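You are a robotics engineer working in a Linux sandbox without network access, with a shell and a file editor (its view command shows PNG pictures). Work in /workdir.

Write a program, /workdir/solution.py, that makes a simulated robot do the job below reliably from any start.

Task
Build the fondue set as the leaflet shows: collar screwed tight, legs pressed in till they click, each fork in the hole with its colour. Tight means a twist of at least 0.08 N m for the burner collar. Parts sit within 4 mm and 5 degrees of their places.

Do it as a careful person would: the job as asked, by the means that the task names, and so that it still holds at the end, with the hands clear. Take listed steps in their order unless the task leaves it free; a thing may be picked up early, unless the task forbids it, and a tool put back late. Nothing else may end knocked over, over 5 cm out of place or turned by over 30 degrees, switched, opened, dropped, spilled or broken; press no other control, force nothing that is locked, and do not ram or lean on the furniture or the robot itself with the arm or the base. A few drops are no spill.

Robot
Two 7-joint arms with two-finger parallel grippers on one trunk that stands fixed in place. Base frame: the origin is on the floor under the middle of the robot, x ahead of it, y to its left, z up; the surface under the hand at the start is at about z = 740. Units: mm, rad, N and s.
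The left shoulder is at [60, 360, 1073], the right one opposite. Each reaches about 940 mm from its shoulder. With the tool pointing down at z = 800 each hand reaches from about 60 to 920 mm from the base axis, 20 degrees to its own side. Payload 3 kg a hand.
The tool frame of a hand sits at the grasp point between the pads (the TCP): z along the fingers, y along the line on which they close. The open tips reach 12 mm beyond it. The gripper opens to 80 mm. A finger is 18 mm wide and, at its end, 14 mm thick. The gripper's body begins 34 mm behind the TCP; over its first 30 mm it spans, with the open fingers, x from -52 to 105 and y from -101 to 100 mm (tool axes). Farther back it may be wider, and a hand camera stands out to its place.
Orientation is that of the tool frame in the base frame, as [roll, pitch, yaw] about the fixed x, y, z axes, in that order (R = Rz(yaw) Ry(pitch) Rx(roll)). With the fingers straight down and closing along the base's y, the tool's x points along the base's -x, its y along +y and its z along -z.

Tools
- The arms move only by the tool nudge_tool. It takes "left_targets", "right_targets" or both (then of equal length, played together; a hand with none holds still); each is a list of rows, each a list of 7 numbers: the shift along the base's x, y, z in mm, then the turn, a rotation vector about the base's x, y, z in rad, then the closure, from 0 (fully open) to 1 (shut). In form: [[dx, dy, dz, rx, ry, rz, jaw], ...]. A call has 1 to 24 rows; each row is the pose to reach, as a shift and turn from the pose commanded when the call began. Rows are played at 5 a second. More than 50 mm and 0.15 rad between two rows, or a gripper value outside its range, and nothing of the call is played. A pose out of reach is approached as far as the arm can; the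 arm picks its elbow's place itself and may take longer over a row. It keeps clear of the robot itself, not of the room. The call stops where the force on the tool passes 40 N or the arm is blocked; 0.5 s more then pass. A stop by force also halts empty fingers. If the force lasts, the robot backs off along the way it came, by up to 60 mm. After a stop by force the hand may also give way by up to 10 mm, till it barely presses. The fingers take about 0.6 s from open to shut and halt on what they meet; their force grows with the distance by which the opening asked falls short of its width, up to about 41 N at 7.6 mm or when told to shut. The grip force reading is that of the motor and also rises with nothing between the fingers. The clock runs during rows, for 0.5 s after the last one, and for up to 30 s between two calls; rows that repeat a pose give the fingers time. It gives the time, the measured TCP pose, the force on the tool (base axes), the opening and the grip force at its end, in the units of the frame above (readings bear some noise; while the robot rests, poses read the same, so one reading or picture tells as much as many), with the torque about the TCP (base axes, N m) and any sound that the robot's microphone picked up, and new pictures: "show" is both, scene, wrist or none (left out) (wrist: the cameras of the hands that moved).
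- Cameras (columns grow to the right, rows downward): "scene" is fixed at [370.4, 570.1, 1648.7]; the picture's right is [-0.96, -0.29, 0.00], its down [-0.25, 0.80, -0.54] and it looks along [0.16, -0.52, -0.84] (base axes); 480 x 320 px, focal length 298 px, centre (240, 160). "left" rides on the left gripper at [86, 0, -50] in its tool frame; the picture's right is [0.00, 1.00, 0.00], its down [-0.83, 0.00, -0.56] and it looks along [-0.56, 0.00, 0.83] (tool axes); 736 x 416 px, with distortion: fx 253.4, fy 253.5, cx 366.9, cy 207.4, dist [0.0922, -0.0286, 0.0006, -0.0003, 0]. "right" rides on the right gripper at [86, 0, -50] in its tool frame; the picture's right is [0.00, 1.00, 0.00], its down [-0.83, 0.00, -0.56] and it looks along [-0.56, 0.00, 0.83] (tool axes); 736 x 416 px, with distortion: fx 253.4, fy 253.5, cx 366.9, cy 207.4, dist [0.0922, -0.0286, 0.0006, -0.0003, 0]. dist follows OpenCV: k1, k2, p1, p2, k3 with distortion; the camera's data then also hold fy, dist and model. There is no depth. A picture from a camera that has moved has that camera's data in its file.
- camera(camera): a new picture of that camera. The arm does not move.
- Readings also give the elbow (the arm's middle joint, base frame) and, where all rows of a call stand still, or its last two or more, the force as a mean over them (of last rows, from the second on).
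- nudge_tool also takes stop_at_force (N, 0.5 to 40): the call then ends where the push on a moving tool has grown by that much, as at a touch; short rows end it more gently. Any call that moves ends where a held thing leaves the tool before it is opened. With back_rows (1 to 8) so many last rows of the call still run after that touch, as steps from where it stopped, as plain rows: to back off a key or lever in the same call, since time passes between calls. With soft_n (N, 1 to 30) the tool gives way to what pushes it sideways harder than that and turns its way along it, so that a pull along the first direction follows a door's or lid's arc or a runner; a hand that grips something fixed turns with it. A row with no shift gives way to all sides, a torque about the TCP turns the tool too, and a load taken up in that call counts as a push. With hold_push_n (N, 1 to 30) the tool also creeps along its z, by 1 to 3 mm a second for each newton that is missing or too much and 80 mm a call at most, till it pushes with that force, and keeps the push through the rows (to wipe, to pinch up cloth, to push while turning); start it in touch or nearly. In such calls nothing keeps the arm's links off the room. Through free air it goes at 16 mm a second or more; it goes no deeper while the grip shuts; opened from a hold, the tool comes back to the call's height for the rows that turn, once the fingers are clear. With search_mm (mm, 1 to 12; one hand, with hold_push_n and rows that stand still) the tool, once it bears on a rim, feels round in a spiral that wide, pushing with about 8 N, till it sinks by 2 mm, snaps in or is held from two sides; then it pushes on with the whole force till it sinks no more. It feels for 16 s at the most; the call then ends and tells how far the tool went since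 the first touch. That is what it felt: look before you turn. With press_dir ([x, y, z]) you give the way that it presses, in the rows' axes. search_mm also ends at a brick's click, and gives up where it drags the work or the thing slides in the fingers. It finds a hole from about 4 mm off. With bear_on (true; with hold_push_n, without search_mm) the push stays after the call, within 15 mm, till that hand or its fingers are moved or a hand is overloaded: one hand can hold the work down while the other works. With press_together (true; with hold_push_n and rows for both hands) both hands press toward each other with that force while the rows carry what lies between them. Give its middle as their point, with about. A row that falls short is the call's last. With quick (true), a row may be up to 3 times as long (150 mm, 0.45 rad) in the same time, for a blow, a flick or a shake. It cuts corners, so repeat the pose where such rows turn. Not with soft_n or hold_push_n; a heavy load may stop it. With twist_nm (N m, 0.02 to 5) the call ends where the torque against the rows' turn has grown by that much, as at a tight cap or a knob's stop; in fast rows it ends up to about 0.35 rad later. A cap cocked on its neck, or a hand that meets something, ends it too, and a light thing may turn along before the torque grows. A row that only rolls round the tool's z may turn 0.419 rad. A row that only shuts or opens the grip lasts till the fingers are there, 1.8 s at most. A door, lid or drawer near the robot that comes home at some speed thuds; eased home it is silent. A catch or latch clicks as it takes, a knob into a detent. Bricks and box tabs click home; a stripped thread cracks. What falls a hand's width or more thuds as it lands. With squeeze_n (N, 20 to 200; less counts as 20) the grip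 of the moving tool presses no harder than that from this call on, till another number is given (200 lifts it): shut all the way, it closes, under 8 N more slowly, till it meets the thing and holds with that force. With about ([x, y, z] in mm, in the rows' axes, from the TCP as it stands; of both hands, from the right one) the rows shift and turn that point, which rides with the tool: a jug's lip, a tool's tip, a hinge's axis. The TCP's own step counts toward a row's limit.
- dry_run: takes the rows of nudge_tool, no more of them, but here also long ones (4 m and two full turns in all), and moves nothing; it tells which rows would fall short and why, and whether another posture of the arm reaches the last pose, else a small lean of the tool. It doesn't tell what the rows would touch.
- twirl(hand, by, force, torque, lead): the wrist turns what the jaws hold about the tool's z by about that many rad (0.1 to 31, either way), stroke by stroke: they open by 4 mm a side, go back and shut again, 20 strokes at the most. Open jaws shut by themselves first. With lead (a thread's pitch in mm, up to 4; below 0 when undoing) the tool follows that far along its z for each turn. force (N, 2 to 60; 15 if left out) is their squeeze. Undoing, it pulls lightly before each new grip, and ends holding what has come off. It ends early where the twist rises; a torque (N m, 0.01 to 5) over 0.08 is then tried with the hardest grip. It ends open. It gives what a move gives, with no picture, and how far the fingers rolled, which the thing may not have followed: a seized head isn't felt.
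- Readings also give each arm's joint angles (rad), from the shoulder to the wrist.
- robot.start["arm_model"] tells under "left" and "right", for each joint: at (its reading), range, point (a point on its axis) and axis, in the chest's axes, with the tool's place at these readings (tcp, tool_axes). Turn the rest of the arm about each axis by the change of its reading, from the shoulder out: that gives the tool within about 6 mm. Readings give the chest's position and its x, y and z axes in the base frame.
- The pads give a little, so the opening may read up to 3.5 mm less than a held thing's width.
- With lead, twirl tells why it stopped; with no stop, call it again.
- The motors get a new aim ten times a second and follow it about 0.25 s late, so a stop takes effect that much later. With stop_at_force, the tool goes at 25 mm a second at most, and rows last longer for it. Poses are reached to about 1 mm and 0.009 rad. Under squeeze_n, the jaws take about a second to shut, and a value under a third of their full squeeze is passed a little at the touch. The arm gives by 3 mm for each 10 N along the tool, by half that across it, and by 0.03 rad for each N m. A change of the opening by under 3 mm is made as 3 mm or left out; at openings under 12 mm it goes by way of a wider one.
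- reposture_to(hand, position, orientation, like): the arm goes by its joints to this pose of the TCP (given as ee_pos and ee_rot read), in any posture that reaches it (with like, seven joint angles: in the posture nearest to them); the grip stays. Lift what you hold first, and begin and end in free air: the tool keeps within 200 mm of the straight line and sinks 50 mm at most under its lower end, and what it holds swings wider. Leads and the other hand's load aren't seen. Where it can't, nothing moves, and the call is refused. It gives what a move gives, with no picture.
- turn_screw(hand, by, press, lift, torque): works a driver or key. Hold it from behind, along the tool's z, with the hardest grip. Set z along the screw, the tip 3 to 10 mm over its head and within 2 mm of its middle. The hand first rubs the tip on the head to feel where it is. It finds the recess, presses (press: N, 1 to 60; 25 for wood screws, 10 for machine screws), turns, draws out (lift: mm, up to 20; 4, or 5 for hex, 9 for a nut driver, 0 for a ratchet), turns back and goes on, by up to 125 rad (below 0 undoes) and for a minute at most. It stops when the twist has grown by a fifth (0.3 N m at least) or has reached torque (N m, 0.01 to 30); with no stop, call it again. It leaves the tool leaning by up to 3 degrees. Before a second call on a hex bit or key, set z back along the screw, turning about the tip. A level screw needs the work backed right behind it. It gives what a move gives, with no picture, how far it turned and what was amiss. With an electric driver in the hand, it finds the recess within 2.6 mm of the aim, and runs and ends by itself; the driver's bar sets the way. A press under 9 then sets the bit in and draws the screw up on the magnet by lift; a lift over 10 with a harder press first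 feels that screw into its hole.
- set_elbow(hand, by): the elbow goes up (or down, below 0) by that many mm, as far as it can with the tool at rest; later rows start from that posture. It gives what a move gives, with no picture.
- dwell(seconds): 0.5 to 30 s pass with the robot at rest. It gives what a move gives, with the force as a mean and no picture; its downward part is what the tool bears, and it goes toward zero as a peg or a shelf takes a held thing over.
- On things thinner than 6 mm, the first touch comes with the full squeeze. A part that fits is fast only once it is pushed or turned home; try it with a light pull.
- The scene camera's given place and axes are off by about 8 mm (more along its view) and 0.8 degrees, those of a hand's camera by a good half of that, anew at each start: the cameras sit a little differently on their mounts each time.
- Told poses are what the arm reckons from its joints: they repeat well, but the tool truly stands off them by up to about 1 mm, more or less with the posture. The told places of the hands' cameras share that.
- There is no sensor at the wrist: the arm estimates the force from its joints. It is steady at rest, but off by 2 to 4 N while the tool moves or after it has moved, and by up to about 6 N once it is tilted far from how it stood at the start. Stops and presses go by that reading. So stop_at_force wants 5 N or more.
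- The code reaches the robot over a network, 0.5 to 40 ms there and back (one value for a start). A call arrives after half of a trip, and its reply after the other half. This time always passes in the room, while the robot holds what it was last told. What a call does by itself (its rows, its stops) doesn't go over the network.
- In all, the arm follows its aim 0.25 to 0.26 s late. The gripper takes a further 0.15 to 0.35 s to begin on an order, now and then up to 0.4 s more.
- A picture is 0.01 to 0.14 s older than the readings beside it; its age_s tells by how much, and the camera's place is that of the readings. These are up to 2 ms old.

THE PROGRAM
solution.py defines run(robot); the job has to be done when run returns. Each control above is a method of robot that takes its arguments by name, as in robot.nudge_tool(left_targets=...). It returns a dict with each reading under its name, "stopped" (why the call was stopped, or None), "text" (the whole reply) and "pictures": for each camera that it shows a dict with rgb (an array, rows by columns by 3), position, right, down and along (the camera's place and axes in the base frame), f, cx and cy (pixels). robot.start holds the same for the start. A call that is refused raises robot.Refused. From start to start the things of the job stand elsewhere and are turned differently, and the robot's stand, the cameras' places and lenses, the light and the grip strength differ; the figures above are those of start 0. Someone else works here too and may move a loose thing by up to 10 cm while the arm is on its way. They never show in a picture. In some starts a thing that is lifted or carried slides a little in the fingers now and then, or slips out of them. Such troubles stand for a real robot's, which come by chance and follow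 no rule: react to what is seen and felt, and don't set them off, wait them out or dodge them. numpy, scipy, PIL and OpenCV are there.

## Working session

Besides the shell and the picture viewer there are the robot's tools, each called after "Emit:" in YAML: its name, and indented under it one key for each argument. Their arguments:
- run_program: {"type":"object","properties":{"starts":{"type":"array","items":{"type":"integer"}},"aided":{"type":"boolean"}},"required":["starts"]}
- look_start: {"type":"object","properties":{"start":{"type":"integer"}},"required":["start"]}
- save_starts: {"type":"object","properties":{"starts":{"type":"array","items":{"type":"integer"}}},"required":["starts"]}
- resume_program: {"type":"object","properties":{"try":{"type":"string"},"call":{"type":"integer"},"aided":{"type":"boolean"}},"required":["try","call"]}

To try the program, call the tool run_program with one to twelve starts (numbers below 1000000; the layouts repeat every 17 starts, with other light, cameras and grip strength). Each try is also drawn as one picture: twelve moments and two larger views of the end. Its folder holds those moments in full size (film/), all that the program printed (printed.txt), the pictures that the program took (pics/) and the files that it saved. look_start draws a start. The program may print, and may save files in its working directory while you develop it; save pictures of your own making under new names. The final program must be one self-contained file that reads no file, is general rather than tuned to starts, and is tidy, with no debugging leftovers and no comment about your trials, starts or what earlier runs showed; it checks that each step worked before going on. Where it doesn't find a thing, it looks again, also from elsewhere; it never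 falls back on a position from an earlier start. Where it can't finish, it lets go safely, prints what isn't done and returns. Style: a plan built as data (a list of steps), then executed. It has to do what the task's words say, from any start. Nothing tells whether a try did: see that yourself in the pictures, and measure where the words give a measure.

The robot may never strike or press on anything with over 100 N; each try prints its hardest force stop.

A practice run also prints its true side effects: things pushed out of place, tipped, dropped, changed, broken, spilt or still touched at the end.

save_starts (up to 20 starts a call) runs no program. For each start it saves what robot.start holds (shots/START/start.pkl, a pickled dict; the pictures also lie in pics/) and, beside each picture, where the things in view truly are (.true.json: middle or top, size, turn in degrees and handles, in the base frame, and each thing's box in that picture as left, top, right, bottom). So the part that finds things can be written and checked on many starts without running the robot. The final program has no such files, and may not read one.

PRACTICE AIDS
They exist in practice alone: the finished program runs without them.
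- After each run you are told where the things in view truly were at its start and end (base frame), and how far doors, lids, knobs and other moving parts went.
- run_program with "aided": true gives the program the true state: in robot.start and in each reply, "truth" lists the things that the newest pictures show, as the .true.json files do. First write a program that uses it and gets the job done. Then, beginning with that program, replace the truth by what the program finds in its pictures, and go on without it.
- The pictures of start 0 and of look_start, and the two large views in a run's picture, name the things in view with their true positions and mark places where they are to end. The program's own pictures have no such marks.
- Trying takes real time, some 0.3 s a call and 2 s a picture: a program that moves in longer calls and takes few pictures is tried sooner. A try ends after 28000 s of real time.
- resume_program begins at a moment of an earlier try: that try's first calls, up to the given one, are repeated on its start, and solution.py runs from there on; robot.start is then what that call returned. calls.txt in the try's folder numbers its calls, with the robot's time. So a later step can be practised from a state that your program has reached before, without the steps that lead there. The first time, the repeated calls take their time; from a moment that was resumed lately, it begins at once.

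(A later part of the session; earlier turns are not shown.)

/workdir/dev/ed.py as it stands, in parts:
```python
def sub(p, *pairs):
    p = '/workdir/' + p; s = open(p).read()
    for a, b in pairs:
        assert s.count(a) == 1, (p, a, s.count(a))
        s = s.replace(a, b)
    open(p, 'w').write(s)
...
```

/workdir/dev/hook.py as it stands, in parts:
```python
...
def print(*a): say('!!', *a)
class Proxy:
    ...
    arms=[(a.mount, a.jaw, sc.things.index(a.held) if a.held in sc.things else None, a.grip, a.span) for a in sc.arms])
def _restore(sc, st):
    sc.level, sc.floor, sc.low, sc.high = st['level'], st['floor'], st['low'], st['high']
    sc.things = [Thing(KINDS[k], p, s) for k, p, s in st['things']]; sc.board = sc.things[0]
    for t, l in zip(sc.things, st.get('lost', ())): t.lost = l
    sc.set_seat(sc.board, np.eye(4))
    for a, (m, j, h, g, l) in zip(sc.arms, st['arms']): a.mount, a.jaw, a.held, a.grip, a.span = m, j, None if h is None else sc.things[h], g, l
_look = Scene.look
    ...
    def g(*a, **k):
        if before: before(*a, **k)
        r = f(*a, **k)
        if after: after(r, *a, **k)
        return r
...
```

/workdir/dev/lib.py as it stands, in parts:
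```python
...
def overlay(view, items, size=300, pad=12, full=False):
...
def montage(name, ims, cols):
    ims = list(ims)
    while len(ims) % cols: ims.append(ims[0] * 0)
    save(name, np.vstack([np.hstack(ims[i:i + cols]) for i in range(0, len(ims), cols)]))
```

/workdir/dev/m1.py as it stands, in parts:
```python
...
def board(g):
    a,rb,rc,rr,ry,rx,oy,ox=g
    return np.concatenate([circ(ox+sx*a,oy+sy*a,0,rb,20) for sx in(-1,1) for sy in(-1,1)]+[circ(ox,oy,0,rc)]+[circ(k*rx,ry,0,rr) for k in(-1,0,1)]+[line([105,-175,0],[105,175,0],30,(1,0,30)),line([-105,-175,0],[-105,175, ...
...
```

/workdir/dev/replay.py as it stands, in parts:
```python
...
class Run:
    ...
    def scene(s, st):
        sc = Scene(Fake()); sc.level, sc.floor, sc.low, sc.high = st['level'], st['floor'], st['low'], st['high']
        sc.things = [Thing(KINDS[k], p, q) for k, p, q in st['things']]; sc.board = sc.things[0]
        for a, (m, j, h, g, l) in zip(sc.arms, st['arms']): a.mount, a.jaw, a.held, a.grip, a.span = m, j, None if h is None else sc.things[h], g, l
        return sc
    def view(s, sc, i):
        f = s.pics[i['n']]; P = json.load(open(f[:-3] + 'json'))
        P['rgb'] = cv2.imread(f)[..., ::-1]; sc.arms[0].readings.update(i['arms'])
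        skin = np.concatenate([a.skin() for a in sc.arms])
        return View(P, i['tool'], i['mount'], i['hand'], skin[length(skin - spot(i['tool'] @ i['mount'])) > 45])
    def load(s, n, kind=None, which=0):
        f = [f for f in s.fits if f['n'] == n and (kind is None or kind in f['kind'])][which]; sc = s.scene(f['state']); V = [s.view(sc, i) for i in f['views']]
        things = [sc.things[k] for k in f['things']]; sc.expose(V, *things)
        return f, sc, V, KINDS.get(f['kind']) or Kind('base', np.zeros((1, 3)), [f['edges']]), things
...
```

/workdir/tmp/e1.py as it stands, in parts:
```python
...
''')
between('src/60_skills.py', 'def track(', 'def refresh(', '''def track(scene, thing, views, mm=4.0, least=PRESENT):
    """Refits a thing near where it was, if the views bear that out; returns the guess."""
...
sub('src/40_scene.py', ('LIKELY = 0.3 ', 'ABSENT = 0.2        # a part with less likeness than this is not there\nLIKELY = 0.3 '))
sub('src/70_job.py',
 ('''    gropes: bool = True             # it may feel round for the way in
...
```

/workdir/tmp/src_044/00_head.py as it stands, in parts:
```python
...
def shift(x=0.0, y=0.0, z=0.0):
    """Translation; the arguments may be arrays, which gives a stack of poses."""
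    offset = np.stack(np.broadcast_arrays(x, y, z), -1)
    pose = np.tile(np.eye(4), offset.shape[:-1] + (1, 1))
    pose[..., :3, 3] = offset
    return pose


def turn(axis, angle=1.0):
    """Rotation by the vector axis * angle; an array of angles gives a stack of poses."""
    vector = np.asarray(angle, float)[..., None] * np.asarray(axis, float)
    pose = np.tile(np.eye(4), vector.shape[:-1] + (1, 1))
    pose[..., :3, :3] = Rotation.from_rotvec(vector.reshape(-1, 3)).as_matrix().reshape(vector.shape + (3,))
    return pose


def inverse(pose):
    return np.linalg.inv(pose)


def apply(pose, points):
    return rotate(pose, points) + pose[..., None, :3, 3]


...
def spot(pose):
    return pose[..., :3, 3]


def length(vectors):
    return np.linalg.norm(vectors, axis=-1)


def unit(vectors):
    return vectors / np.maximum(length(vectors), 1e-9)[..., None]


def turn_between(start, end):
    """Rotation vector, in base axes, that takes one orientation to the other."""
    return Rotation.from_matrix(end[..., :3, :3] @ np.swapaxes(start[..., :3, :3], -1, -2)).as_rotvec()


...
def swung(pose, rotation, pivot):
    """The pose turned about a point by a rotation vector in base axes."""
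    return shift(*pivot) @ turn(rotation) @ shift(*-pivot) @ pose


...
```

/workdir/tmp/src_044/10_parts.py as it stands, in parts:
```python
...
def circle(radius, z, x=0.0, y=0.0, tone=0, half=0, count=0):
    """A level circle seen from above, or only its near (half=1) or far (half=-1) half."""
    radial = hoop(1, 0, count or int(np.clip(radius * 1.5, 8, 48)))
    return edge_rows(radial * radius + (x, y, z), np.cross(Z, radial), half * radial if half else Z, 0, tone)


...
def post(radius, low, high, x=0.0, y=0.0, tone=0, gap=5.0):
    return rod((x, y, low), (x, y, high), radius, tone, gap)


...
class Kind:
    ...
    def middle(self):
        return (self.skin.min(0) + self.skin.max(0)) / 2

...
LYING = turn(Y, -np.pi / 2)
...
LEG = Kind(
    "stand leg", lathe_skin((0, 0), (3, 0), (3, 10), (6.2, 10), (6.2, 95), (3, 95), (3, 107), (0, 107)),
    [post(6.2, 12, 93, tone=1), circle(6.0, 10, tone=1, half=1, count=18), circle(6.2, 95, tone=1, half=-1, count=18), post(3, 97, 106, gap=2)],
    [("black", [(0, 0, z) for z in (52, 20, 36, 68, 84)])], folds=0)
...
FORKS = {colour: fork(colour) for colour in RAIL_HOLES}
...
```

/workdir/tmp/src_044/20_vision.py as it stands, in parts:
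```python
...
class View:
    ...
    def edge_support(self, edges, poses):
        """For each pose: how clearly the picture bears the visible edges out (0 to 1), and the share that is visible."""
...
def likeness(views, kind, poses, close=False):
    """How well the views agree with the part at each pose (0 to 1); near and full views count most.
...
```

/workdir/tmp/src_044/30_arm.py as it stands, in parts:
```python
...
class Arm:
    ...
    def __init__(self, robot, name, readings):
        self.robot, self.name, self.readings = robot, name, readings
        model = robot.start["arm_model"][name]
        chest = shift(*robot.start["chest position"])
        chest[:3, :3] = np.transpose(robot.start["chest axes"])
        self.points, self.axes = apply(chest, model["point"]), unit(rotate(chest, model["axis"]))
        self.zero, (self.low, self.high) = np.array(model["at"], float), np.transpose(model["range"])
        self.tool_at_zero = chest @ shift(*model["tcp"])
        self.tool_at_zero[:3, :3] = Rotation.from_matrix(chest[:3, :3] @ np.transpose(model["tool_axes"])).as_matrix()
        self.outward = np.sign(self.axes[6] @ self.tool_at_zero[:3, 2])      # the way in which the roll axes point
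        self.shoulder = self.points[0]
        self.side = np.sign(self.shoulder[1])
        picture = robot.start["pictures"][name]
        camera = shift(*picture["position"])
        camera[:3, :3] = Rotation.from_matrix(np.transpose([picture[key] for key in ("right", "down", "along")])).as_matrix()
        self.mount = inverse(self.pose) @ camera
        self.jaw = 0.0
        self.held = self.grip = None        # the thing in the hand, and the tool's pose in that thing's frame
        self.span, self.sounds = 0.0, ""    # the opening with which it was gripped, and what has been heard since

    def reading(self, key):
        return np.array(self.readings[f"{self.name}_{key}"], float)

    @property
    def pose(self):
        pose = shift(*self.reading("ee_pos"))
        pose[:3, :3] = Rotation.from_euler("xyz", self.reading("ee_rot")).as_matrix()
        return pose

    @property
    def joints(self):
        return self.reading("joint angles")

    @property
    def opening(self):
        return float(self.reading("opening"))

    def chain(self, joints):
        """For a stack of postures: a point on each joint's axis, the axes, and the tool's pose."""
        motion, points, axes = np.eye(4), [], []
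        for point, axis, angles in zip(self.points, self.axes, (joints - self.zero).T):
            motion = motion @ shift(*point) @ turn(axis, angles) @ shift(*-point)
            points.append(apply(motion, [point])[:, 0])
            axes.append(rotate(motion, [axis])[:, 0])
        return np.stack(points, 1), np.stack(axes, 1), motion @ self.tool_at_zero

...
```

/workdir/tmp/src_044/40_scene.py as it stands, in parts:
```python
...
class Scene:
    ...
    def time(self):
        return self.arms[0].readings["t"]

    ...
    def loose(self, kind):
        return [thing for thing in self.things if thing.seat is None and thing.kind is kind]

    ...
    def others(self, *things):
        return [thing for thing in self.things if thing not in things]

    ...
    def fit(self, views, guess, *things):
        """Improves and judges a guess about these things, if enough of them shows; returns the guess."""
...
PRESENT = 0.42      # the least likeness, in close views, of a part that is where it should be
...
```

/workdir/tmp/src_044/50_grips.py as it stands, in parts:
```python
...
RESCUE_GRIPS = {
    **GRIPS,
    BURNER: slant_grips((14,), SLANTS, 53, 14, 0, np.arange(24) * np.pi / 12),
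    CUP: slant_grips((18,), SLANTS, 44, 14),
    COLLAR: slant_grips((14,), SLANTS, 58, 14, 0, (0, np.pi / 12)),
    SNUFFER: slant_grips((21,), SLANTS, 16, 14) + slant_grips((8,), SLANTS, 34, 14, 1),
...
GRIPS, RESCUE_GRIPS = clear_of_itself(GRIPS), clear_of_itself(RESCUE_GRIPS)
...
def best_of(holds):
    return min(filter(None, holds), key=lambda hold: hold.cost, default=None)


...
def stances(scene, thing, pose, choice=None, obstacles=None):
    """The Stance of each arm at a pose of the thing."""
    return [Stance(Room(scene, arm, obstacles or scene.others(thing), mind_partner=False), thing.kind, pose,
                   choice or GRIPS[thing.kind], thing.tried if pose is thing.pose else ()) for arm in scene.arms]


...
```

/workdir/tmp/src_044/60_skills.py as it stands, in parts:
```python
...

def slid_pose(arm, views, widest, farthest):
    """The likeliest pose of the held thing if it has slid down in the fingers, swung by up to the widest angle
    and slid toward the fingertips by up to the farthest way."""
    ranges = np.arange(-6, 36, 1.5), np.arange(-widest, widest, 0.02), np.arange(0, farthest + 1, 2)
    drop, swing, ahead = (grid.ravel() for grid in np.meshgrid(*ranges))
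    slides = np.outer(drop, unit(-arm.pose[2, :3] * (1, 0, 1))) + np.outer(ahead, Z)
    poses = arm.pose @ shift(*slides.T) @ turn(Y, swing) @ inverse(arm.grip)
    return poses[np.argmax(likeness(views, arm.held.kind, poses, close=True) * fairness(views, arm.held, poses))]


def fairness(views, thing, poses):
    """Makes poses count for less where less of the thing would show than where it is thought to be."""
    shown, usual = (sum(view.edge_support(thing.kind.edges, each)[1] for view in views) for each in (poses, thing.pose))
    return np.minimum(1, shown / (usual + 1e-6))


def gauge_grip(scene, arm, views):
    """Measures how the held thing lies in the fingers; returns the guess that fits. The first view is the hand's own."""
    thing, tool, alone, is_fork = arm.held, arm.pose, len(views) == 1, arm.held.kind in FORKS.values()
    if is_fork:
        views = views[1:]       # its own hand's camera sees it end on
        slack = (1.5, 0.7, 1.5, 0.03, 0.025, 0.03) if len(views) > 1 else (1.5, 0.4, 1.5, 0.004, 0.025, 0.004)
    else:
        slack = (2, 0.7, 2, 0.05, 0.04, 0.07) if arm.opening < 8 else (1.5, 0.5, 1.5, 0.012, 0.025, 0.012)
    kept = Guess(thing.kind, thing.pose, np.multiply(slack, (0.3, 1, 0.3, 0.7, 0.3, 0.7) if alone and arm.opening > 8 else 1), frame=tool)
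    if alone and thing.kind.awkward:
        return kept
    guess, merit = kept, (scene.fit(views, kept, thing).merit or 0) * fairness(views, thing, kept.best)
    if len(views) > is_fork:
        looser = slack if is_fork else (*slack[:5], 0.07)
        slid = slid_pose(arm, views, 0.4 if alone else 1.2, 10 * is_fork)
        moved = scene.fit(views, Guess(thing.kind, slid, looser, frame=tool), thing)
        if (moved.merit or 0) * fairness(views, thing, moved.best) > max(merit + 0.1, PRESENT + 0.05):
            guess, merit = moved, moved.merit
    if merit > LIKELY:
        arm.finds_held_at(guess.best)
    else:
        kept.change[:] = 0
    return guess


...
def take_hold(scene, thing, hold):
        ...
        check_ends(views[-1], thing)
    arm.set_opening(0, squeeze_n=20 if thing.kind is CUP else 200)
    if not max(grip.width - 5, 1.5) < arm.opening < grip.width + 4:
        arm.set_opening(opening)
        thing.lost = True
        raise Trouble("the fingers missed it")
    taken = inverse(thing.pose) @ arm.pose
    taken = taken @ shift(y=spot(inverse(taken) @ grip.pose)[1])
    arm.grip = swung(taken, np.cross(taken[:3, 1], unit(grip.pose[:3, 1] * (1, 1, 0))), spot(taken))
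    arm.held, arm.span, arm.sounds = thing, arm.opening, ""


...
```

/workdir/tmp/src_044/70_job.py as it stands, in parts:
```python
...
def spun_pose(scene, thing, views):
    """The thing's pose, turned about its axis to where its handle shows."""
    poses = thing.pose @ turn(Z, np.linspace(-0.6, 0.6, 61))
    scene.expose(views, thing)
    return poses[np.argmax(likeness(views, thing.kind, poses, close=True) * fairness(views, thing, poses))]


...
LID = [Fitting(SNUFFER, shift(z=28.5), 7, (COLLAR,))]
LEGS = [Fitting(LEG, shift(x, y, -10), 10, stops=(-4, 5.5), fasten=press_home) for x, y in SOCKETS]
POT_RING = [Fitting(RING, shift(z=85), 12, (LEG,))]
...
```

```bash
cd /workdir; sed -n 261,312p runs/044_start134/log.txt | cut -c1-230; grep -h "GRIP changed" runs/04[0-4]*/log.txt | awk '{print}' | wc -l; for f in runs/04[0-4]*/log.txt; do awk -v f=$f '/===/{k=$4" "$5} /GRIP changed/{ if (k !~ /fork/ || k ~ /rail/) print f, k, $0}' $f; done | cut -c6-170 | head -90
```

```text
[273]   pick right [476. -13. 801.] cost 0.4 grip [ 0.  0. 80.] z [ 0.  0. -1.] q [ 0.69  0.18  0.    2.24  0.    0.72 -0.71]
[276]     fit stand leg x1 0.60 d [-0.16  0.02  0.06] [-0.  -0.1  0. ]
[276]     fit stand leg x1 0.60 d [ 0.01 -0.02  0.06] [-0. -0.  0.]
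[276]     fit pickle bowl x1 -1.00 d [0. 0. 0.] [0. 0. 0.]
[276]     fit stand leg x1 0.52 d [0.01 0.51 0.18] [-0.  0.  0.]
[276]     fit stand leg x1 0.47 d [-0.01  0.69  0.17] [-0.  0.  0.]
[278]     fit stand leg x1 0.62 d [0.09 0.25 0.24] [-0. -0. -0.]
[278]     fit stand leg x2 0.61 d [-0.05 -0.17  0.36] [-0.1 -0.  -0. ]
[280]     fit stand leg x1 0.62 d [-0.05 -0.31  0.09] [ 0.   0.1 -0.1]
[280]     fit stand leg x2 0.63 d [0.02 0.14 0.11] [-0.  0. -0.]
[281]   picked: op 12.9 F [ 0.5 -0.7  0.6] M [0.09 0.22 0.17]
[283]     fit stand leg x1 0.43 d [0.05 0.06 0.18] [0.2 0.  0. ]
[283]     fit stand leg x1 0.56 d [-0.13  0.02 -0.13] [0.2 0.3 1.2]
[283]   GRIP changed [-0.07 -0.1  29.87] [ 0.32 -7.74  1.19] op 11.8
[283]     fit pickle bowl x1 -1.00 d [0. 0. 0.] [0. 0. 0.]
[283]     fit stand leg x1 0.48 d [-0.19  0.    0.  ] [ 0.  0. -0.]
[283]     fit stand leg x1 0.46 d [-0.1   0.32  0.05] [ 0.  0. -0.]
[283]   insert
[286]     fit stand leg x1 0.67 d [ 0.07  0.17 -0.04] [0.1 0.  0. ]
[286]     fit stand leg x1 0.67 d [ 0.66  0.16 -0.47] [ 0.  -0.1  0.8]
[286]     fit board x1 0.71 d [ 0.14  0.16 -0.26] [-0. -0. -0.]
[286]     fit base x1 0.71 d [ 0.   -0.   -0.07] [-0. -0.  0.]
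[288]     fit stand leg x1 0.66 d [ 0.05  0.09 -0.05] [ 0.1 -0.   0. ]
[288]     fit stand leg x1 0.67 d [-0.59  0.06  0.52] [-0.2 -0.2  0.2]
[288]     fit board x1 0.71 d [-0.05  0.3   0.06] [ 0. -0. -0.]
[288]     fit base x1 0.71 d [-0.    0.02  0.02] [ 0. -0.  0.]
[290]    r {'stop_at_force': 7} [ 709.3 -174.3  860.7] F [0.4 1.3 1.9] op 11.8 | stopped in row 10 
[298]     fit stand leg x2 0.65 d [ 0.7  -0.01 -0.37] [-0.7  0.2 -0.1]
[298]     fit stand leg x2 0.66 d [ 0.18 -0.05 -1.52] [-0.6  0.8 -1.1]
[298]     fit board x1 0.71 d [ 0.24 -0.09  0.01] [-0. -0.  0.]
[298]     fit base x2 0.69 d [-0.05 -0.08  0.  ] [ 0. -0.  0.]
[300]    r {'stop_at_force': 7} [ 709.3 -172.5  860.5] F [ 0.8 -0.5  1.3] op 11.8 | stopped in row 10 
[306]     fit stand leg x3 0.63 d [ 0.45 -0.13 -0.38] [-0.8  0.7 -0.1]
[306]     fit stand leg x3 0.63 d [-0.16 -0.01 -1.13] [-0.2  0.2 -0.4]
[306]     fit board x1 0.71 d [-0.2  -0.17 -0.04] [ 0.  -0.   0.1]
[306]     fit base x3 0.67 d [-0.02 -0.12  0.01] [0.1 0.  0. ]
[311]     fit stand leg x3 0.64 d [ 0.04 -0.14 -0.29] [-0.1  0.1 -0. ]
[311]     fit stand leg x3 0.64 d [-0.3  -0.09 -0.49] [ 0.3  0.2 -0.2]
[311]     fit board x1 0.70 d [-0.48  0.13  0.12] [ 0.1  0.1 -0. ]
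[311]     fit base x3 0.68 d [ 0.01 -0.13  0.01] [ 0. -0.  0.]
[313]    r {'stop_at_force': 7} [ 708.3 -172.3  860.3] F [1.6 1.4 0.5] op 11.8 | stopped in row 10 
[313]   inserted at [-0.38  0.93 -3.94] F [1.6 1.4 0.5]
[319] !! Mishap with the stand leg: it needs a better grip.
[319]   pick right [ 705. -177.  806.] cost 0.6 grip [ 0.  0. 82.] z [ 0.25  0.   -0.97] q [ 0.25  0.44  0.01  1.9   0.22  0.61 -0.71]
[322]     fit stand leg x1 0.30 d [ 0.67 -0.73 -0.03] [-0. -0.  0.]
[322] !! Mishap with the stand leg: it is not where it was.
[332]     fallen stand leg 2 160 0.31 [ 738. -140.  772.] 90 None
[336]     fallen stand leg 3 30 0.29 [ 738. -139.  773.] 88 None
[336]   found again stand leg [ 738.2 -139.3  772.9] lean 89 board [78. -7.  7.] None
[336]   rescue stand leg
[336] !! Mishap with the stand leg: no hand can take it.
[336] === 6 stand leg t=645 real=809
45
044_start124/log.txt pickle bowl [444]   GRIP changed [-0.18  0.13  0.21] [-0.11 -4.06  1.49] op 52.2
044_start124/log.txt pickle bowl [464]   GRIP changed [-0.22 -0.86 -2.61] [5.23 0.27 0.67] op 5.4
044_start126/log.txt pickle bowl [434]   GRIP changed [-0.81  0.22 -1.94] [-4.86  0.25 -1.55] op 3.6
044_start126/log.txt pickle bowl [499]   GRIP changed [-0.3  -0.83  1.98] [5.13 0.89 0.83] op 5.0
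044_start127/log.txt snuffer t=311 [181]   GRIP changed [0.66 0.11 3.04] [-0.01 -1.37  0.25] op 15.8
044_start127/log.txt cheese pot [385]   GRIP changed [-2.03 -0.12 -0.37] [2.68 0.54 0.56] op 3.4
044_start127/log.txt pickle bowl [411]   GRIP changed [-0.67 -0.54 -1.85] [4.89 0.78 1.16] op 3.4
044_start127/log.txt pickle bowl [413]   GRIP changed [0.42 0.17 5.7 ] [ 3.24 -0.95 -1.16] op 3.1
044_start127/log.txt pickle bowl [432]   GRIP changed [-1.44 -0.35 -1.88] [4.87 0.24 2.65] op 3.4
044_start128/log.txt cheese pot [357]   GRIP changed [ 0.06 -0.01 -0.53] [ 2.31 -0.15 -0.1 ] op 3.4
044_start128/log.txt pickle bowl [407]   GRIP changed [-0.81  1.04 -1.28] [-5.15  0.37 -1.27] op 4.2
044_start129/log.txt cheese pot [357]   GRIP changed [-1.42 -0.18 -0.79] [ 2.64  0.47 -0.2 ] op 3.4
044_start129/log.txt pickle bowl [382]   GRIP changed [-0.55  0.21 -1.09] [-3.92  1.18 -1.04] op 4.8
044_start129/log.txt pickle bowl [405]   GRIP changed [-1.39 -0.3  -1.86] [ 4.75 -0.33  2.55] op 4.2
044_start130/log.txt fuel cup [143]   GRIP changed [-0.21  0.18  1.39] [ 0.15 -5.89 -1.63] op 43.1
044_start130/log.txt cheese pot [408]   GRIP changed [-2.16  0.01 -0.34] [2.54 0.2  0.45] op 3.4
044_start130/log.txt pickle bowl [436]   GRIP changed [ 1.29  0.36 -1.76] [ -0.02 -11.82  -1.46] op 52.4
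044_start130/log.txt pickle bowl [468]   GRIP changed [ 0.42 -0.13  0.14] [-0.21  3.12  0.09] op 52.4
044_start130/log.txt pickle bowl [600]   GRIP changed [-1.35 -0.32 -2.08] [4.73 0.27 2.56] op 5.3
044_start130/log.txt pickle bowl [620]   GRIP changed [-0.77 -0.55 -2.26] [5.24 0.3  1.44] op 4.0
044_start130/log.txt pickle bowl [678]   GRIP changed [-0.55 -0.81 -2.64] [5.45 0.86 1.03] op 3.4
044_start131/log.txt cheese pot [387]   GRIP changed [-0.05 -0.21 -0.16] [ 2.35 -0.58 -0.07] op 3.2
044_start131/log.txt pickle bowl [432]   GRIP changed [-0.82 -0.26 -2.51] [ 4.16 -0.4   1.4 ] op 4.7
044_start131/log.txt pickle bowl [434]   GRIP changed [ 0.55 -0.2  -1.17] [ 2.2   1.06 -0.75] op 4.7
044_start132/log.txt snuffer t=324 [206]   GRIP changed [ 1.63 -0.1  -1.37] [  0.04 -10.64   1.34] op 54.0
044_start132/log.txt cheese pot [395]   GRIP changed [ 1.95  0.34 -1.38] [-2.48  0.22 -1.87] op 3.3
044_start132/log.txt pickle bowl [420]   GRIP changed [-0.99 -0.2  -0.55] [4.47 0.83 1.97] op 3.7
044_start132/log.txt pickle bowl [469]   GRIP changed [-0.81 -0.28 -1.04] [4.02 1.06 1.62] op 5.2
044_start132/log.txt pickle bowl [472]   GRIP changed [ 0.53 -0.17 -2.1 ] [ 2.25 -1.   -1.27] op 5.2
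044_start133/log.txt cheese pot [412]   GRIP changed [-1.12  0.03 -0.78] [2.81 0.03 0.59] op 3.4
044_start133/log.txt pickle bowl [438]   GRIP changed [-1.07 -0.51 -1.62] [4.29 0.93 2.09] op 5.2
044_start133/log.txt pickle bowl [460]   GRIP changed [-1.83 -0.47 -1.2 ] [5.2  0.3  3.33] op 4.0
044_start134/log.txt stand leg [283]   GRIP changed [-0.07 -0.1  29.87] [ 0.32 -7.74  1.19] op 11.8
044_start135/log.txt cheese pot [340]   GRIP changed [ 1.5   0.4  -0.26] [-2.65 -0.67 -1.17] op 3.5
044_start135/log.txt pickle bowl [367]   GRIP changed [-0.62 -0.29 -1.45] [4.63 0.27 1.07] op 3.8
044_start135/log.txt pickle bowl [388]   GRIP changed [-0.86  0.2  -0.5 ] [-4.    0.62 -1.74] op 3.8
044_start135/log.txt pickle bowl [393]   GRIP changed [ 1.04  0.88 -2.22] [-1.86 -0.15  1.47] op 3.8
044_start135/log.txt pickle bowl [419]   GRIP changed [-0.15 -0.69 -2.01] [5.09 0.33 0.18] op 4.6
```

```bash
cd /workdir/dev; cat > t80.py <<'E'
from replay import *
R = Run('044_start134')
L2 = replace(LEG, outlines=[*LEG.outlines, post(3.6, 1, 9, gap=1.3), circle(3.6, 0, half=1, count=12)])
L3 = replace(LEG, outlines=[*LEG.outlines, post(6.2, 10.5, 20, tone=1, gap=1.5), post(3.6, 1, 9, gap=1.3), circle(3.6, 0, half=1, count=12)])
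ims = []
for n in (283, 286, 288, 298, 306):
    f, sc, V, kind, th = R.load(n, 'stand leg', 1)
    arm = next(a for a in sc.arms if a.held)
    for K in (LEG, L2, L3):
        drop, swing = (g.ravel() for g in np.meshgrid(np.arange(-30, 6, 1.0), np.arange(-0.3, 0.3, 0.02)))
        poses = arm.pose @ shift(z=drop) @ turn(Y, swing) @ inverse(arm.pose) @ f['best']
        m = likeness(V, K, poses, close=True).reshape(-1, 36).max(0)
        print(n, len(V), np.round(m * 100).astype(int))
    ims.append(overlay(V[0], [(L2, f['best'])], 420, pad=30))
    print()
montage('a', ims, 3)
E
python3 t80.py
```

```text
283 1 [42 41 44 43 41 49 43 43 45 48 49 47 53 53 51 53 56 53 53 52 54 54 53 54 55 54 55 56 55 56 56 56 56 57 57 56]
283 1 [41 37 41 40 39 45 39 39 41 43 43 44 48 46 45 47 48 46 47 45 46 47 45 46 47 47 47 50 50 49 48 51 52 50 49 51]
283 1 [48 46 48 48 47 52 47 47 49 50 50 51 54 53 52 54 56 54 54 53 54 55 53 54 54 54 54 55 55 55 54 56 56 55 55 55]

286 1 [60 55 53 58 58 60 60 60 59 64 67 70 73 71 69 68 69 68 62 64 65 66 62 61 65 68 66 67 68 67 66 65 66 67 66 66]
286 1 [52 48 48 51 50 54 53 52 52 56 58 60 63 62 61 59 60 59 55 55 55 57 53 52 56 58 56 56 57 56 55 55 56 56 56 56]
286 1 [56 56 55 58 57 60 60 58 59 61 63 65 68 67 66 65 65 64 61 61 61 62 59 58 62 63 61 62 62 62 61 61 61 61 61 61]

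288 1 [62 59 60 58 56 58 57 57 54 58 60 61 60 57 62 66 69 72 71 70 69 69 65 62 63 66 66 62 61 65 68 66 67 69 67 66]
288 1 [54 53 55 52 51 54 52 52 50 52 52 53 52 50 53 57 59 61 60 57 58 58 56 54 53 56 56 52 52 55 57 56 56 57 56 55]
288 1 [59 59 61 59 57 60 58 59 57 56 59 59 58 56 59 63 64 66 65 63 63 64 62 60 59 62 61 59 58 61 63 61 62 63 61 61]

298 2 [59 60 58 56 59 57 56 56 60 60 59 58 60 64 67 68 73 71 72 70 68 68 63 65 66 65 61 62 67 68 65 65 66 66 65 65]
298 2 [51 51 51 51 52 52 51 50 50 53 52 50 52 55 56 58 60 59 58 59 56 56 53 53 54 53 51 51 53 55 54 53 54 54 53 54]
298 2 [57 57 58 57 58 58 58 56 56 59 58 57 58 61 62 64 65 65 63 64 62 62 59 59 60 59 57 56 58 60 59 58 58 58 57 57]

306 3 [54 55 55 59 59 60 57 61 61 65 67 69 72 71 69 70 69 67 63 65 67 66 63 62 66 66 64 65 65 64 63 64 63 62 61 61]
306 3 [48 49 48 50 52 52 50 53 53 57 57 58 61 58 57 59 58 55 52 53 55 53 50 51 54 53 51 55 53 51 52 54 53 52 51 52]
306 3 [55 55 55 56 58 58 57 59 60 62 62 63 66 64 63 64 63 60 57 59 59 58 56 55 58 57 55 57 56 54 54 55 53 54 54 53]
```

View /workdir/tmp/a.png

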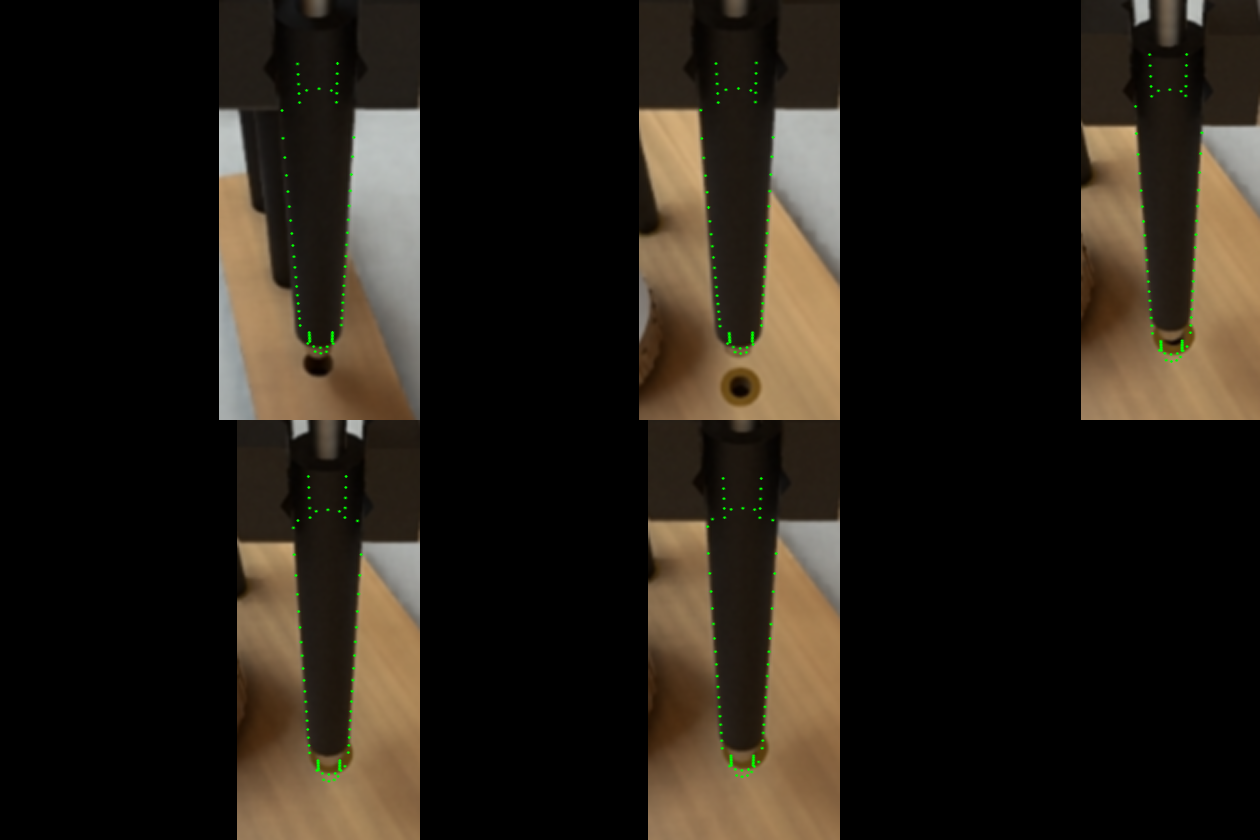

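```bash
cd /workdir/dev; python3 - <<'E'
from ed import *
sub('src/60_skills.py',
('''    ranges = np.arange(-6, 36, 1.5), np.arange(-widest, widest, 0.02), np.arange(0, farthest + 1, 2)''',
 '''    ranges = np.arange(-6 - arm.slide, 36 - arm.slide / 2, 1.5), np.arange(-widest, widest, 0.02), np.arange(0, farthest + 1, 2)'''),
('''max(merit + 0.1, PRESENT + 0.05):''', '''max(merit + (0.1 if arm.slide < 6 else 0.02), PRESENT + 0.05):'''),
('''    arm.grip = swung(taken, np.cross(taken[:3, 1], unit(grip.pose[:3, 1] * (1, 1, 0))), spot(taken))''',
 '''    arm.grip = arm.first_grip = swung(taken, np.cross(taken[:3, 1], unit(grip.pose[:3, 1] * (1, 1, 0))), spot(taken))'''))
sub('src/30_arm.py',
('''        self.held = self.grip = None        # the thing in the hand, and the tool's pose in that thing's frame
''', '''        self.held = None                    # the thing in the hand
        self.grip = self.first_grip = None  # the tool's pose in that thing's frame, now and when it was taken
'''),
('''    def chain(self, joints):''', '''    @property
    def slide(self):
        return length(spot(self.grip) - spot(self.first_grip))

    def chain(self, joints):'''))
sub('src/70_job.py', ('stops=(-4, 5.5), fasten', 'stops=(-2, 5.5), fasten'))
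E
cat > t81.py <<'E'
from replay import *
R = Run('044_start134')
first = None
for n in (283, 286, 288, 298, 306):
    f, sc, V, kind, th = R.load(n, 'stand leg', 0)
    arm = next(a for a in sc.arms if a.held)
    first = arm.grip if first is None else first
    arm.first_grip = first
    g = gauge_grip(sc, arm, V); print(n, len(V), g.merit, spot(arm.grip), arm.slide)
E
python3 t81.py; grep -h "inserted at" runs/044*/log.txt 2>/dev/null | head -0; cd ..; for f in runs/04[34]*/log.txt; do awk '/===/{k=$4" "$5} /inserted at/{ if (k ~ /leg/) print $0}' $f; done | sed 's/.*inserted at \[\(.*\)\] F.*/\1/' | awk '{print $3}' | sort -n | tr '\n' ' '
```

```text
283 1 0.5552700107254701 [  4.15  -0.03 109.53] 29.86795227470436
286 1 0.7224559166727395 [ 4.85 -0.04 91.27] 12.259228332473214
288 1 0.6928510356414717 [ 5.31 -0.1  90.91] 12.112368646519192
298 2 0.64993588974971 [  4.95  -0.21 108.84] 29.296869752625
306 3 0.6313822780495556 [  5.38  -0.04 108.35] 28.895304920226074
-3.94 1.8 1.85 1.92 1.98 1.98 2.04 2.06 2.07 2.08 2.08 2.12 2.16 2.19 2.21 2.22 2.24 2.24 2.25 2.27 2.29 2.31 2.32 2.32 2.33 2.33 2.34 2.34 2.37 2.37 2.38 2.44 2.44 2.46 2.46 2.46 2.49 2.51 2.51 2.53 2.56 2.56 2.59 2.63 2.65 2.71 
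```

```bash
cd /workdir/dev; cat > t81.py <<'E'
from replay import *
R = Run('044_start134')
first = None
for n in (283, 286, 288, 298, 306):
    f, sc, V, kind, th = R.load(n, 'stand leg', 0)
    arm = next(a for a in sc.arms if a.held)
    first = arm.grip if first is None else first
    arm.first_grip = first
    drop = np.arange(-30, 6, 1.0)
    poses = arm.pose @ shift(z=drop) @ inverse(arm.grip)
    print(np.round(100 * fairness(V, arm.held, poses)).astype(int))
    print(np.round(100 * likeness(V, LEG, poses, True)).astype(int))
    p = slid_pose(arm, V, 1.2, 0); print(spot(inverse(p) @ arm.pose), np.degrees(turn_between(p, arm.held.pose)))
E
python3 t81.py
```

```text
[ 52  52  52  55  55  57  57  59  52  61  61  66  66  59  64  61  70  75  68  70  70  70  80  73  75  75  77  70  77  84 100 100  98 100 100 100]
[20 25 30 30 29 25 30 35 31 27 25 34 32 32 29 29 37 33 36 32 32 38 38 39 34 35 41 38 38 31 38 41 35 35 36 38]
[  4.3   -0.   109.65] [-7.9   1.39 -0.04]
[ 81  77  81  85  89  91  87 100  94  94  94 100 100  96  94  92  96  94  94  91  96  98  94  87  98  96  96  91  96 100 100  94  96  98  98  98]
[39 40 38 41 44 44 46 47 48 53 54 55 59 60 58 59 57 55 51 52 52 55 52 54 57 58 61 63 66 66 66 65 65 64 64 64]
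[ 5.63  0.13 91.73] [ 4.05 -2.14 -0.04]
[ 81  77  81  85  87  91  87 100  94  94  94 100 100  96  96  91  96  94  94  91  96  98  96  89  98  96  96  91  96 100 100  94  96  98  98  98]
[43 43 39 41 48 46 48 49 48 54 57 59 60 62 62 60 58 56 52 54 52 55 52 53 56 56 60 61 66 65 66 64 63 59 58 58]
[ 5.82  0.01 90.22] [ 4.05 -2.14 -0.04]
[ 76  74  77  78  80  83  81  86  86  86  84  90  92  93  89  91  93  92  90  91  95  95  94  91  98  96  95  93  98 100 100  97 100 100 100 100]
[41 42 39 42 47 45 44 48 48 52 55 56 57 58 57 56 55 53 50 51 50 52 50 50 53 53 54 55 60 61 60 59 57 57 57 54]
[  4.49  -0.26 106.66] [ 4.05 -2.14 -0.04]
[ 73  74  75  78  78  76  77  83  84  81  80  86  86  83  85  90  89  88  91  91  93  91  94  94  96  97  98  97  98  99 100  99  99 100 100 100]
[46 49 45 48 50 53 50 52 53 55 58 59 63 63 61 59 59 59 54 52 55 56 54 50 55 57 55 56 58 60 62 63 62 61 59 57]
[  5.59  -0.19 103.56] [ 5.07 -2.67  0.  ]
```

```bash
cd /workdir/dev; python3 - <<'E'
from ed import *
sub('src/60_skills.py',
('''def slid_pose(arm, views, widest, farthest):
    """The likeliest pose of the held thing if it has slid down in the fingers, swung by up to the widest angle
    and slid toward the fingertips by up to the farthest way."""
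''', '''def fairness(views, kind, usual, poses):
    """Makes poses count for less where less of the part would show than in any of the usual ones."""
    shown, least = (sum(view.edge_support(kind.edges, each)[1] for view in views) for each in (poses, usual))
    return np.minimum(1, shown / (np.min(least) + 1e-6))


def slid_poses(arm, widest, farthest):
    """The poses of the held thing if it has slid down in the fingers, swung by up to the widest angle
    and slid toward the fingertips by up to the farthest way."""
'''),
('''    poses = arm.pose @ shift(*slides.T) @ turn(Y, swing) @ inverse(arm.grip)
    return poses[np.argmax(likeness(views, arm.held.kind, poses, close=True) * fairness(views, arm.held, poses))]


def fairness(views, thing, poses):
    """Makes poses count for less where less of the thing would show than where it is thought to be."""
    shown, usual = (sum(view.edge_support(thing.kind.edges, each)[1] for view in views) for each in (poses, thing.pose))
    return np.minimum(1, shown / (usual + 1e-6))
''', '''    return arm.pose @ shift(*slides.T) @ turn(Y, swing) @ inverse(arm.grip)
'''),
('''    guess, merit = kept, (scene.fit(views, kept, thing).merit or 0) * fairness(views, thing, kept.best)
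''', '''    fair = partial(fairness, views, thing.kind, tool @ inverse(np.array([arm.grip, arm.first_grip])))
    guess, merit = kept, (scene.fit(views, kept, thing).merit or 0) * fair(kept.best)
'''),
('''        slid = slid_pose(arm, views, 0.4 if alone else 1.2, 10 * is_fork)
''', '''        poses = slid_poses(arm, 0.4 if alone else 1.2, 10 * is_fork)
        slid = poses[np.argmax(likeness(views, thing.kind, poses, close=True) * fair(poses))]
'''),
('''(moved.merit or 0) * fairness(views, thing, moved.best) >''', '''(moved.merit or 0) * fair(moved.best) >'''))
sub('src/70_job.py', ('fairness(views, thing, poses))]', 'fairness(views, thing.kind, thing.pose, poses))]'))
E
cat > t81.py <<'E'
from replay import *
R = Run('044_start134')
first = None
for n in (283, 286, 288, 298, 306):
    f, sc, V, kind, th = R.load(n, 'stand leg', 0)
    arm = next(a for a in sc.arms if a.held)
    first = arm.grip if first is None else first
    arm.first_grip = first
    g = gauge_grip(sc, arm, V); print(n, len(V), g.merit, spot(arm.grip), arm.slide)
E
python3 t81.py; sed -i 's/def _restore(sc, st):/def _restore(sc, st):/; s/a.mount, a.jaw, a.held, a.grip, a.span = m, j, None if h is None else sc.things\[h\], g, l/a.mount, a.jaw, a.held, a.grip, a.span, a.first_grip = m, j, None if h is None else sc.things[h], g, l, g/' hook.py replay.py; grep -c first_grip hook.py replay.py fake.py
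```

```text
283 1 0.5552700107254701 [  4.15  -0.03 109.53] 29.86795227470436
286 1 0.7224559166727395 [ 4.85 -0.04 91.27] 12.259228332473214
288 1 0.6928510356414717 [ 5.31 -0.1  90.91] 12.112368646519192
298 2 0.6974991167063375 [ 5.89  0.01 93.  ] 14.252244271631636
306 3 0.6945638786249062 [ 5.31 -0.04 93.63] 14.620207862552014
hook.py:1
replay.py:1
fake.py:0
```

```bash
cd /workdir/dev; cat > t82.py <<'E'
from replay import *
rng = np.random.default_rng(int(os.environ.get('SEED', 0)))
def state(name, key):
    R = Run(name); n, st = R.log['states'][key]; sc = R.scene(st)
    return sc
def roll(sc, th, z, region, N=1):
    """a rod that lies at random and rolls till it meets something"""
    tree = cKDTree(np.concatenate([o.cloud for o in sc.others(th)]))
    while True:
        p = region() ; yaw = rng.uniform(0, 2 * np.pi)
        pose = shift(p[0], p[1], z + 6.2) @ turn(Z, yaw) @ LYING @ shift(z=-th.kind.middle[2])
        def gap(q):
            pts = apply(q, th.kind.skin); pts = pts[pts[:, 2] > z + 4]; return tree.query(pts)[0].min()
        if gap(pose) < 2.5: continue
        d = np.array([-np.sin(yaw), np.cos(yaw), 0])
        for k in range(rng.integers(0, 100)):
            q = shift(*d) @ pose
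            if gap(q) < 2: break
            pose = q
        c = apply(inverse(sc.board.pose) @ pose, [th.kind.middle])[0]
        if z > sc.level + 5 and (abs(c[0]) > 100 or abs(c[1]) > 170): continue
        if z < sc.level + 5 and (abs(c[0]) < 105 and abs(c[1]) < 175 or pose[0, 3] < sc.low[0] + 20): continue
        return pose
def cases(what, count):
    for k in range(count):
        name = f'044_start{rng.choice([124, 126, 127, 128, 129, 130, 131, 133, 135])}'
        if what.startswith('leg'):
            sc = state(name, int(rng.integers(4, 8))); th = sc.loose(LEG)[0]; home = th.centre
        else:
            sc = state(name, int(rng.integers(14, 20))); th = [t for t in sc.things if t.seat is None and t.kind in FORKS.values()][0]; home = th.centre
        if what.endswith('board'):
            th.pose = roll(sc, th, spot(sc.board.pose)[2], lambda: apply(sc.board.pose, [(rng.uniform(-100, 100), rng.uniform(-100, 100) if th.kind is LEG else rng.uniform(0, 170), 0)])[0])
        else:
            th.pose = roll(sc, th, sc.level, lambda: home + rng.uniform() * (spot(sc.board.pose) - home) + rng.normal(0, 70, 3))
        yield name, sc, th
if __name__ == '__main__':
    for what in sys.argv[2:]:
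        t0 = time.time(); bad = []; N = int(sys.argv[1]); used = []
        for name, sc, th in cases(what, N):
            h = best_of(map(cheapest, stances(sc, th, th.pose, RESCUE_GRIPS[th.kind])))
            if not h:
                q = inverse(sc.board.pose) @ th.pose
                near = sorted((round(cKDTree(o.cloud).query(th.cloud)[0].min()), o.kind.name) for o in sc.others(th))[:3]
                bad.append((name[-3:], apply(q, [th.kind.middle])[0].round()[:2], round(np.degrees(np.arctan2(q[1, 2], q[0, 2]))), near))
            else: used.append(round(h.grip.cost))
        print(what, len(bad), '/', N, 'time', round(time.time() - t0), np.bincount(used))
        if os.environ.get('V'):
            for b in bad: print('   ', *b)
E
V=1 timeout 550 python3 t82.py 40 leg_board leg_table fork_table
```

```text
leg_board 6 / 40 time 47 [29  4  1]
    130 [-18.  76.] -176 [(1, 'board'), (16, 'stand leg'), (27, 'stand leg')]
    129 [ 72. -23.] -117 [(1, 'board'), (3, 'stand leg'), (39, 'burner collar')]
    129 [76. 10.] -67 [(0, 'board'), (3, 'stand leg'), (38, 'burner collar')]
    133 [26. 41.] 152 [(0, 'board'), (2, 'stand leg'), (12, 'burner collar')]
    128 [45. 15.] 117 [(1, 'board'), (3, 'stand leg'), (11, 'burner collar')]
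    129 [44.  3.] -121 [(1, 'board'), (3, 'burner collar'), (4, 'burner bowl')]
leg_table 18 / 40 time 62 [22]
    126 [114.  78.] -95 [(2, 'board'), (19, 'pickle bowl'), (57, 'stand leg')]
    131 [-154.  112.] -122 [(2, 'leg block'), (18, 'board'), (37, 'stand leg')]
    128 [-125.  -53.] 93 [(12, 'board'), (42, 'burner bowl'), (63, 'leg block')]
    124 [-115.   52.] 93 [(2, 'board'), (12, 'leg block'), (28, 'burner bowl')]
    127 [-74. 178.] 2 [(3, 'board'), (13, 'leg block'), (34, 'stand leg')]
    130 [-137.  129.] -74 [(2, 'leg block'), (15, 'board'), (21, 'stand leg')]
    131 [-118.   -0.] 108 [(2, 'board'), (30, 'burner bowl'), (48, 'leg block')]
    128 [-109.   -3.] 92 [(2, 'board'), (16, 'leg block'), (26, 'burner bowl')]
    126 [-115.  178.] 94 [(2, 'board'), (29, 'leg block'), (46, 'stand leg')]
    127 [-66. 186.] 6 [(2, 'board'), (21, 'leg block'), (40, 'stand leg')]
    126 [-205.  159.] 97 [(2, 'leg block'), (29, 'stand leg'), (88, 'board')]
    130 [-214.  154.] 97 [(3, 'leg block'), (22, 'stand leg'), (27, 'stand leg')]
    133 [-119.   82.] 103 [(2, 'board'), (22, 'leg block'), (37, 'burner bowl')]
    127 [107. -36.] -81 [(2, 'board'), (52, 'pickle bowl'), (54, 'stand leg')]
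    129 [-159.   31.] -153 [(3, 'leg block'), (5, 'board'), (54, 'burner bowl')]
    133 [-200.  187.] 92 [(2, 'leg block'), (13, 'stand leg'), (14, 'stand leg')]
    129 [-108.   62.] 91 [(2, 'board'), (26, 'burner bowl'), (43, 'leg block')]
    126 [-108.  218.] -49 [(2, 'board'), (10, 'leg block'), (39, 'stand leg')]
fork_table 13 / 40 time 31 [25  2]
    124 [ 20. 223.] -180 [(27, 'fork rack'), (41, 'board'), (51, 'leg block')]
    127 [ 93. 267.] -176 [(30, 'green fork'), (52, 'fork rack'), (63, 'white fork')]
    126 [ 23. 221.] -20 [(10, 'board'), (25, 'fork rail'), (30, 'fork rack')]
    129 [116. 154.] -82 [(7, 'board'), (7, 'green fork'), (20, 'fork rail')]
    131 [113. -65.] -86 [(2, 'board'), (22, 'pickle bowl'), (54, 'stand leg')]
    124 [-16. 180.] -2 [(2, 'board'), (13, 'leg block'), (16, 'fork rail')]
    130 [ 16. 196.] -8 [(2, 'board'), (18, 'fork rail'), (38, 'purple fork')]
    135 [ -8. 261.] -152 [(3, 'fork rack'), (10, 'green fork'), (17, 'white fork')]
    133 [ 13. 199.] 169 [(4, 'board'), (22, 'fork rail'), (23, 'fork rack')]
    130 [ 32. 263.] -172 [(2, 'fork rack'), (23, 'green fork'), (54, 'white fork')]
    127 [-136.   69.] -97 [(3, 'leg block'), (15, 'board'), (28, 'fork rail')]
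    133 [218.  39.] 85 [(1, 'leaflet'), (100, 'board'), (119, 'fork rail')]
    124 [126. 225.] -59 [(13, 'white fork'), (18, 'green fork'), (38, 'board')]
```

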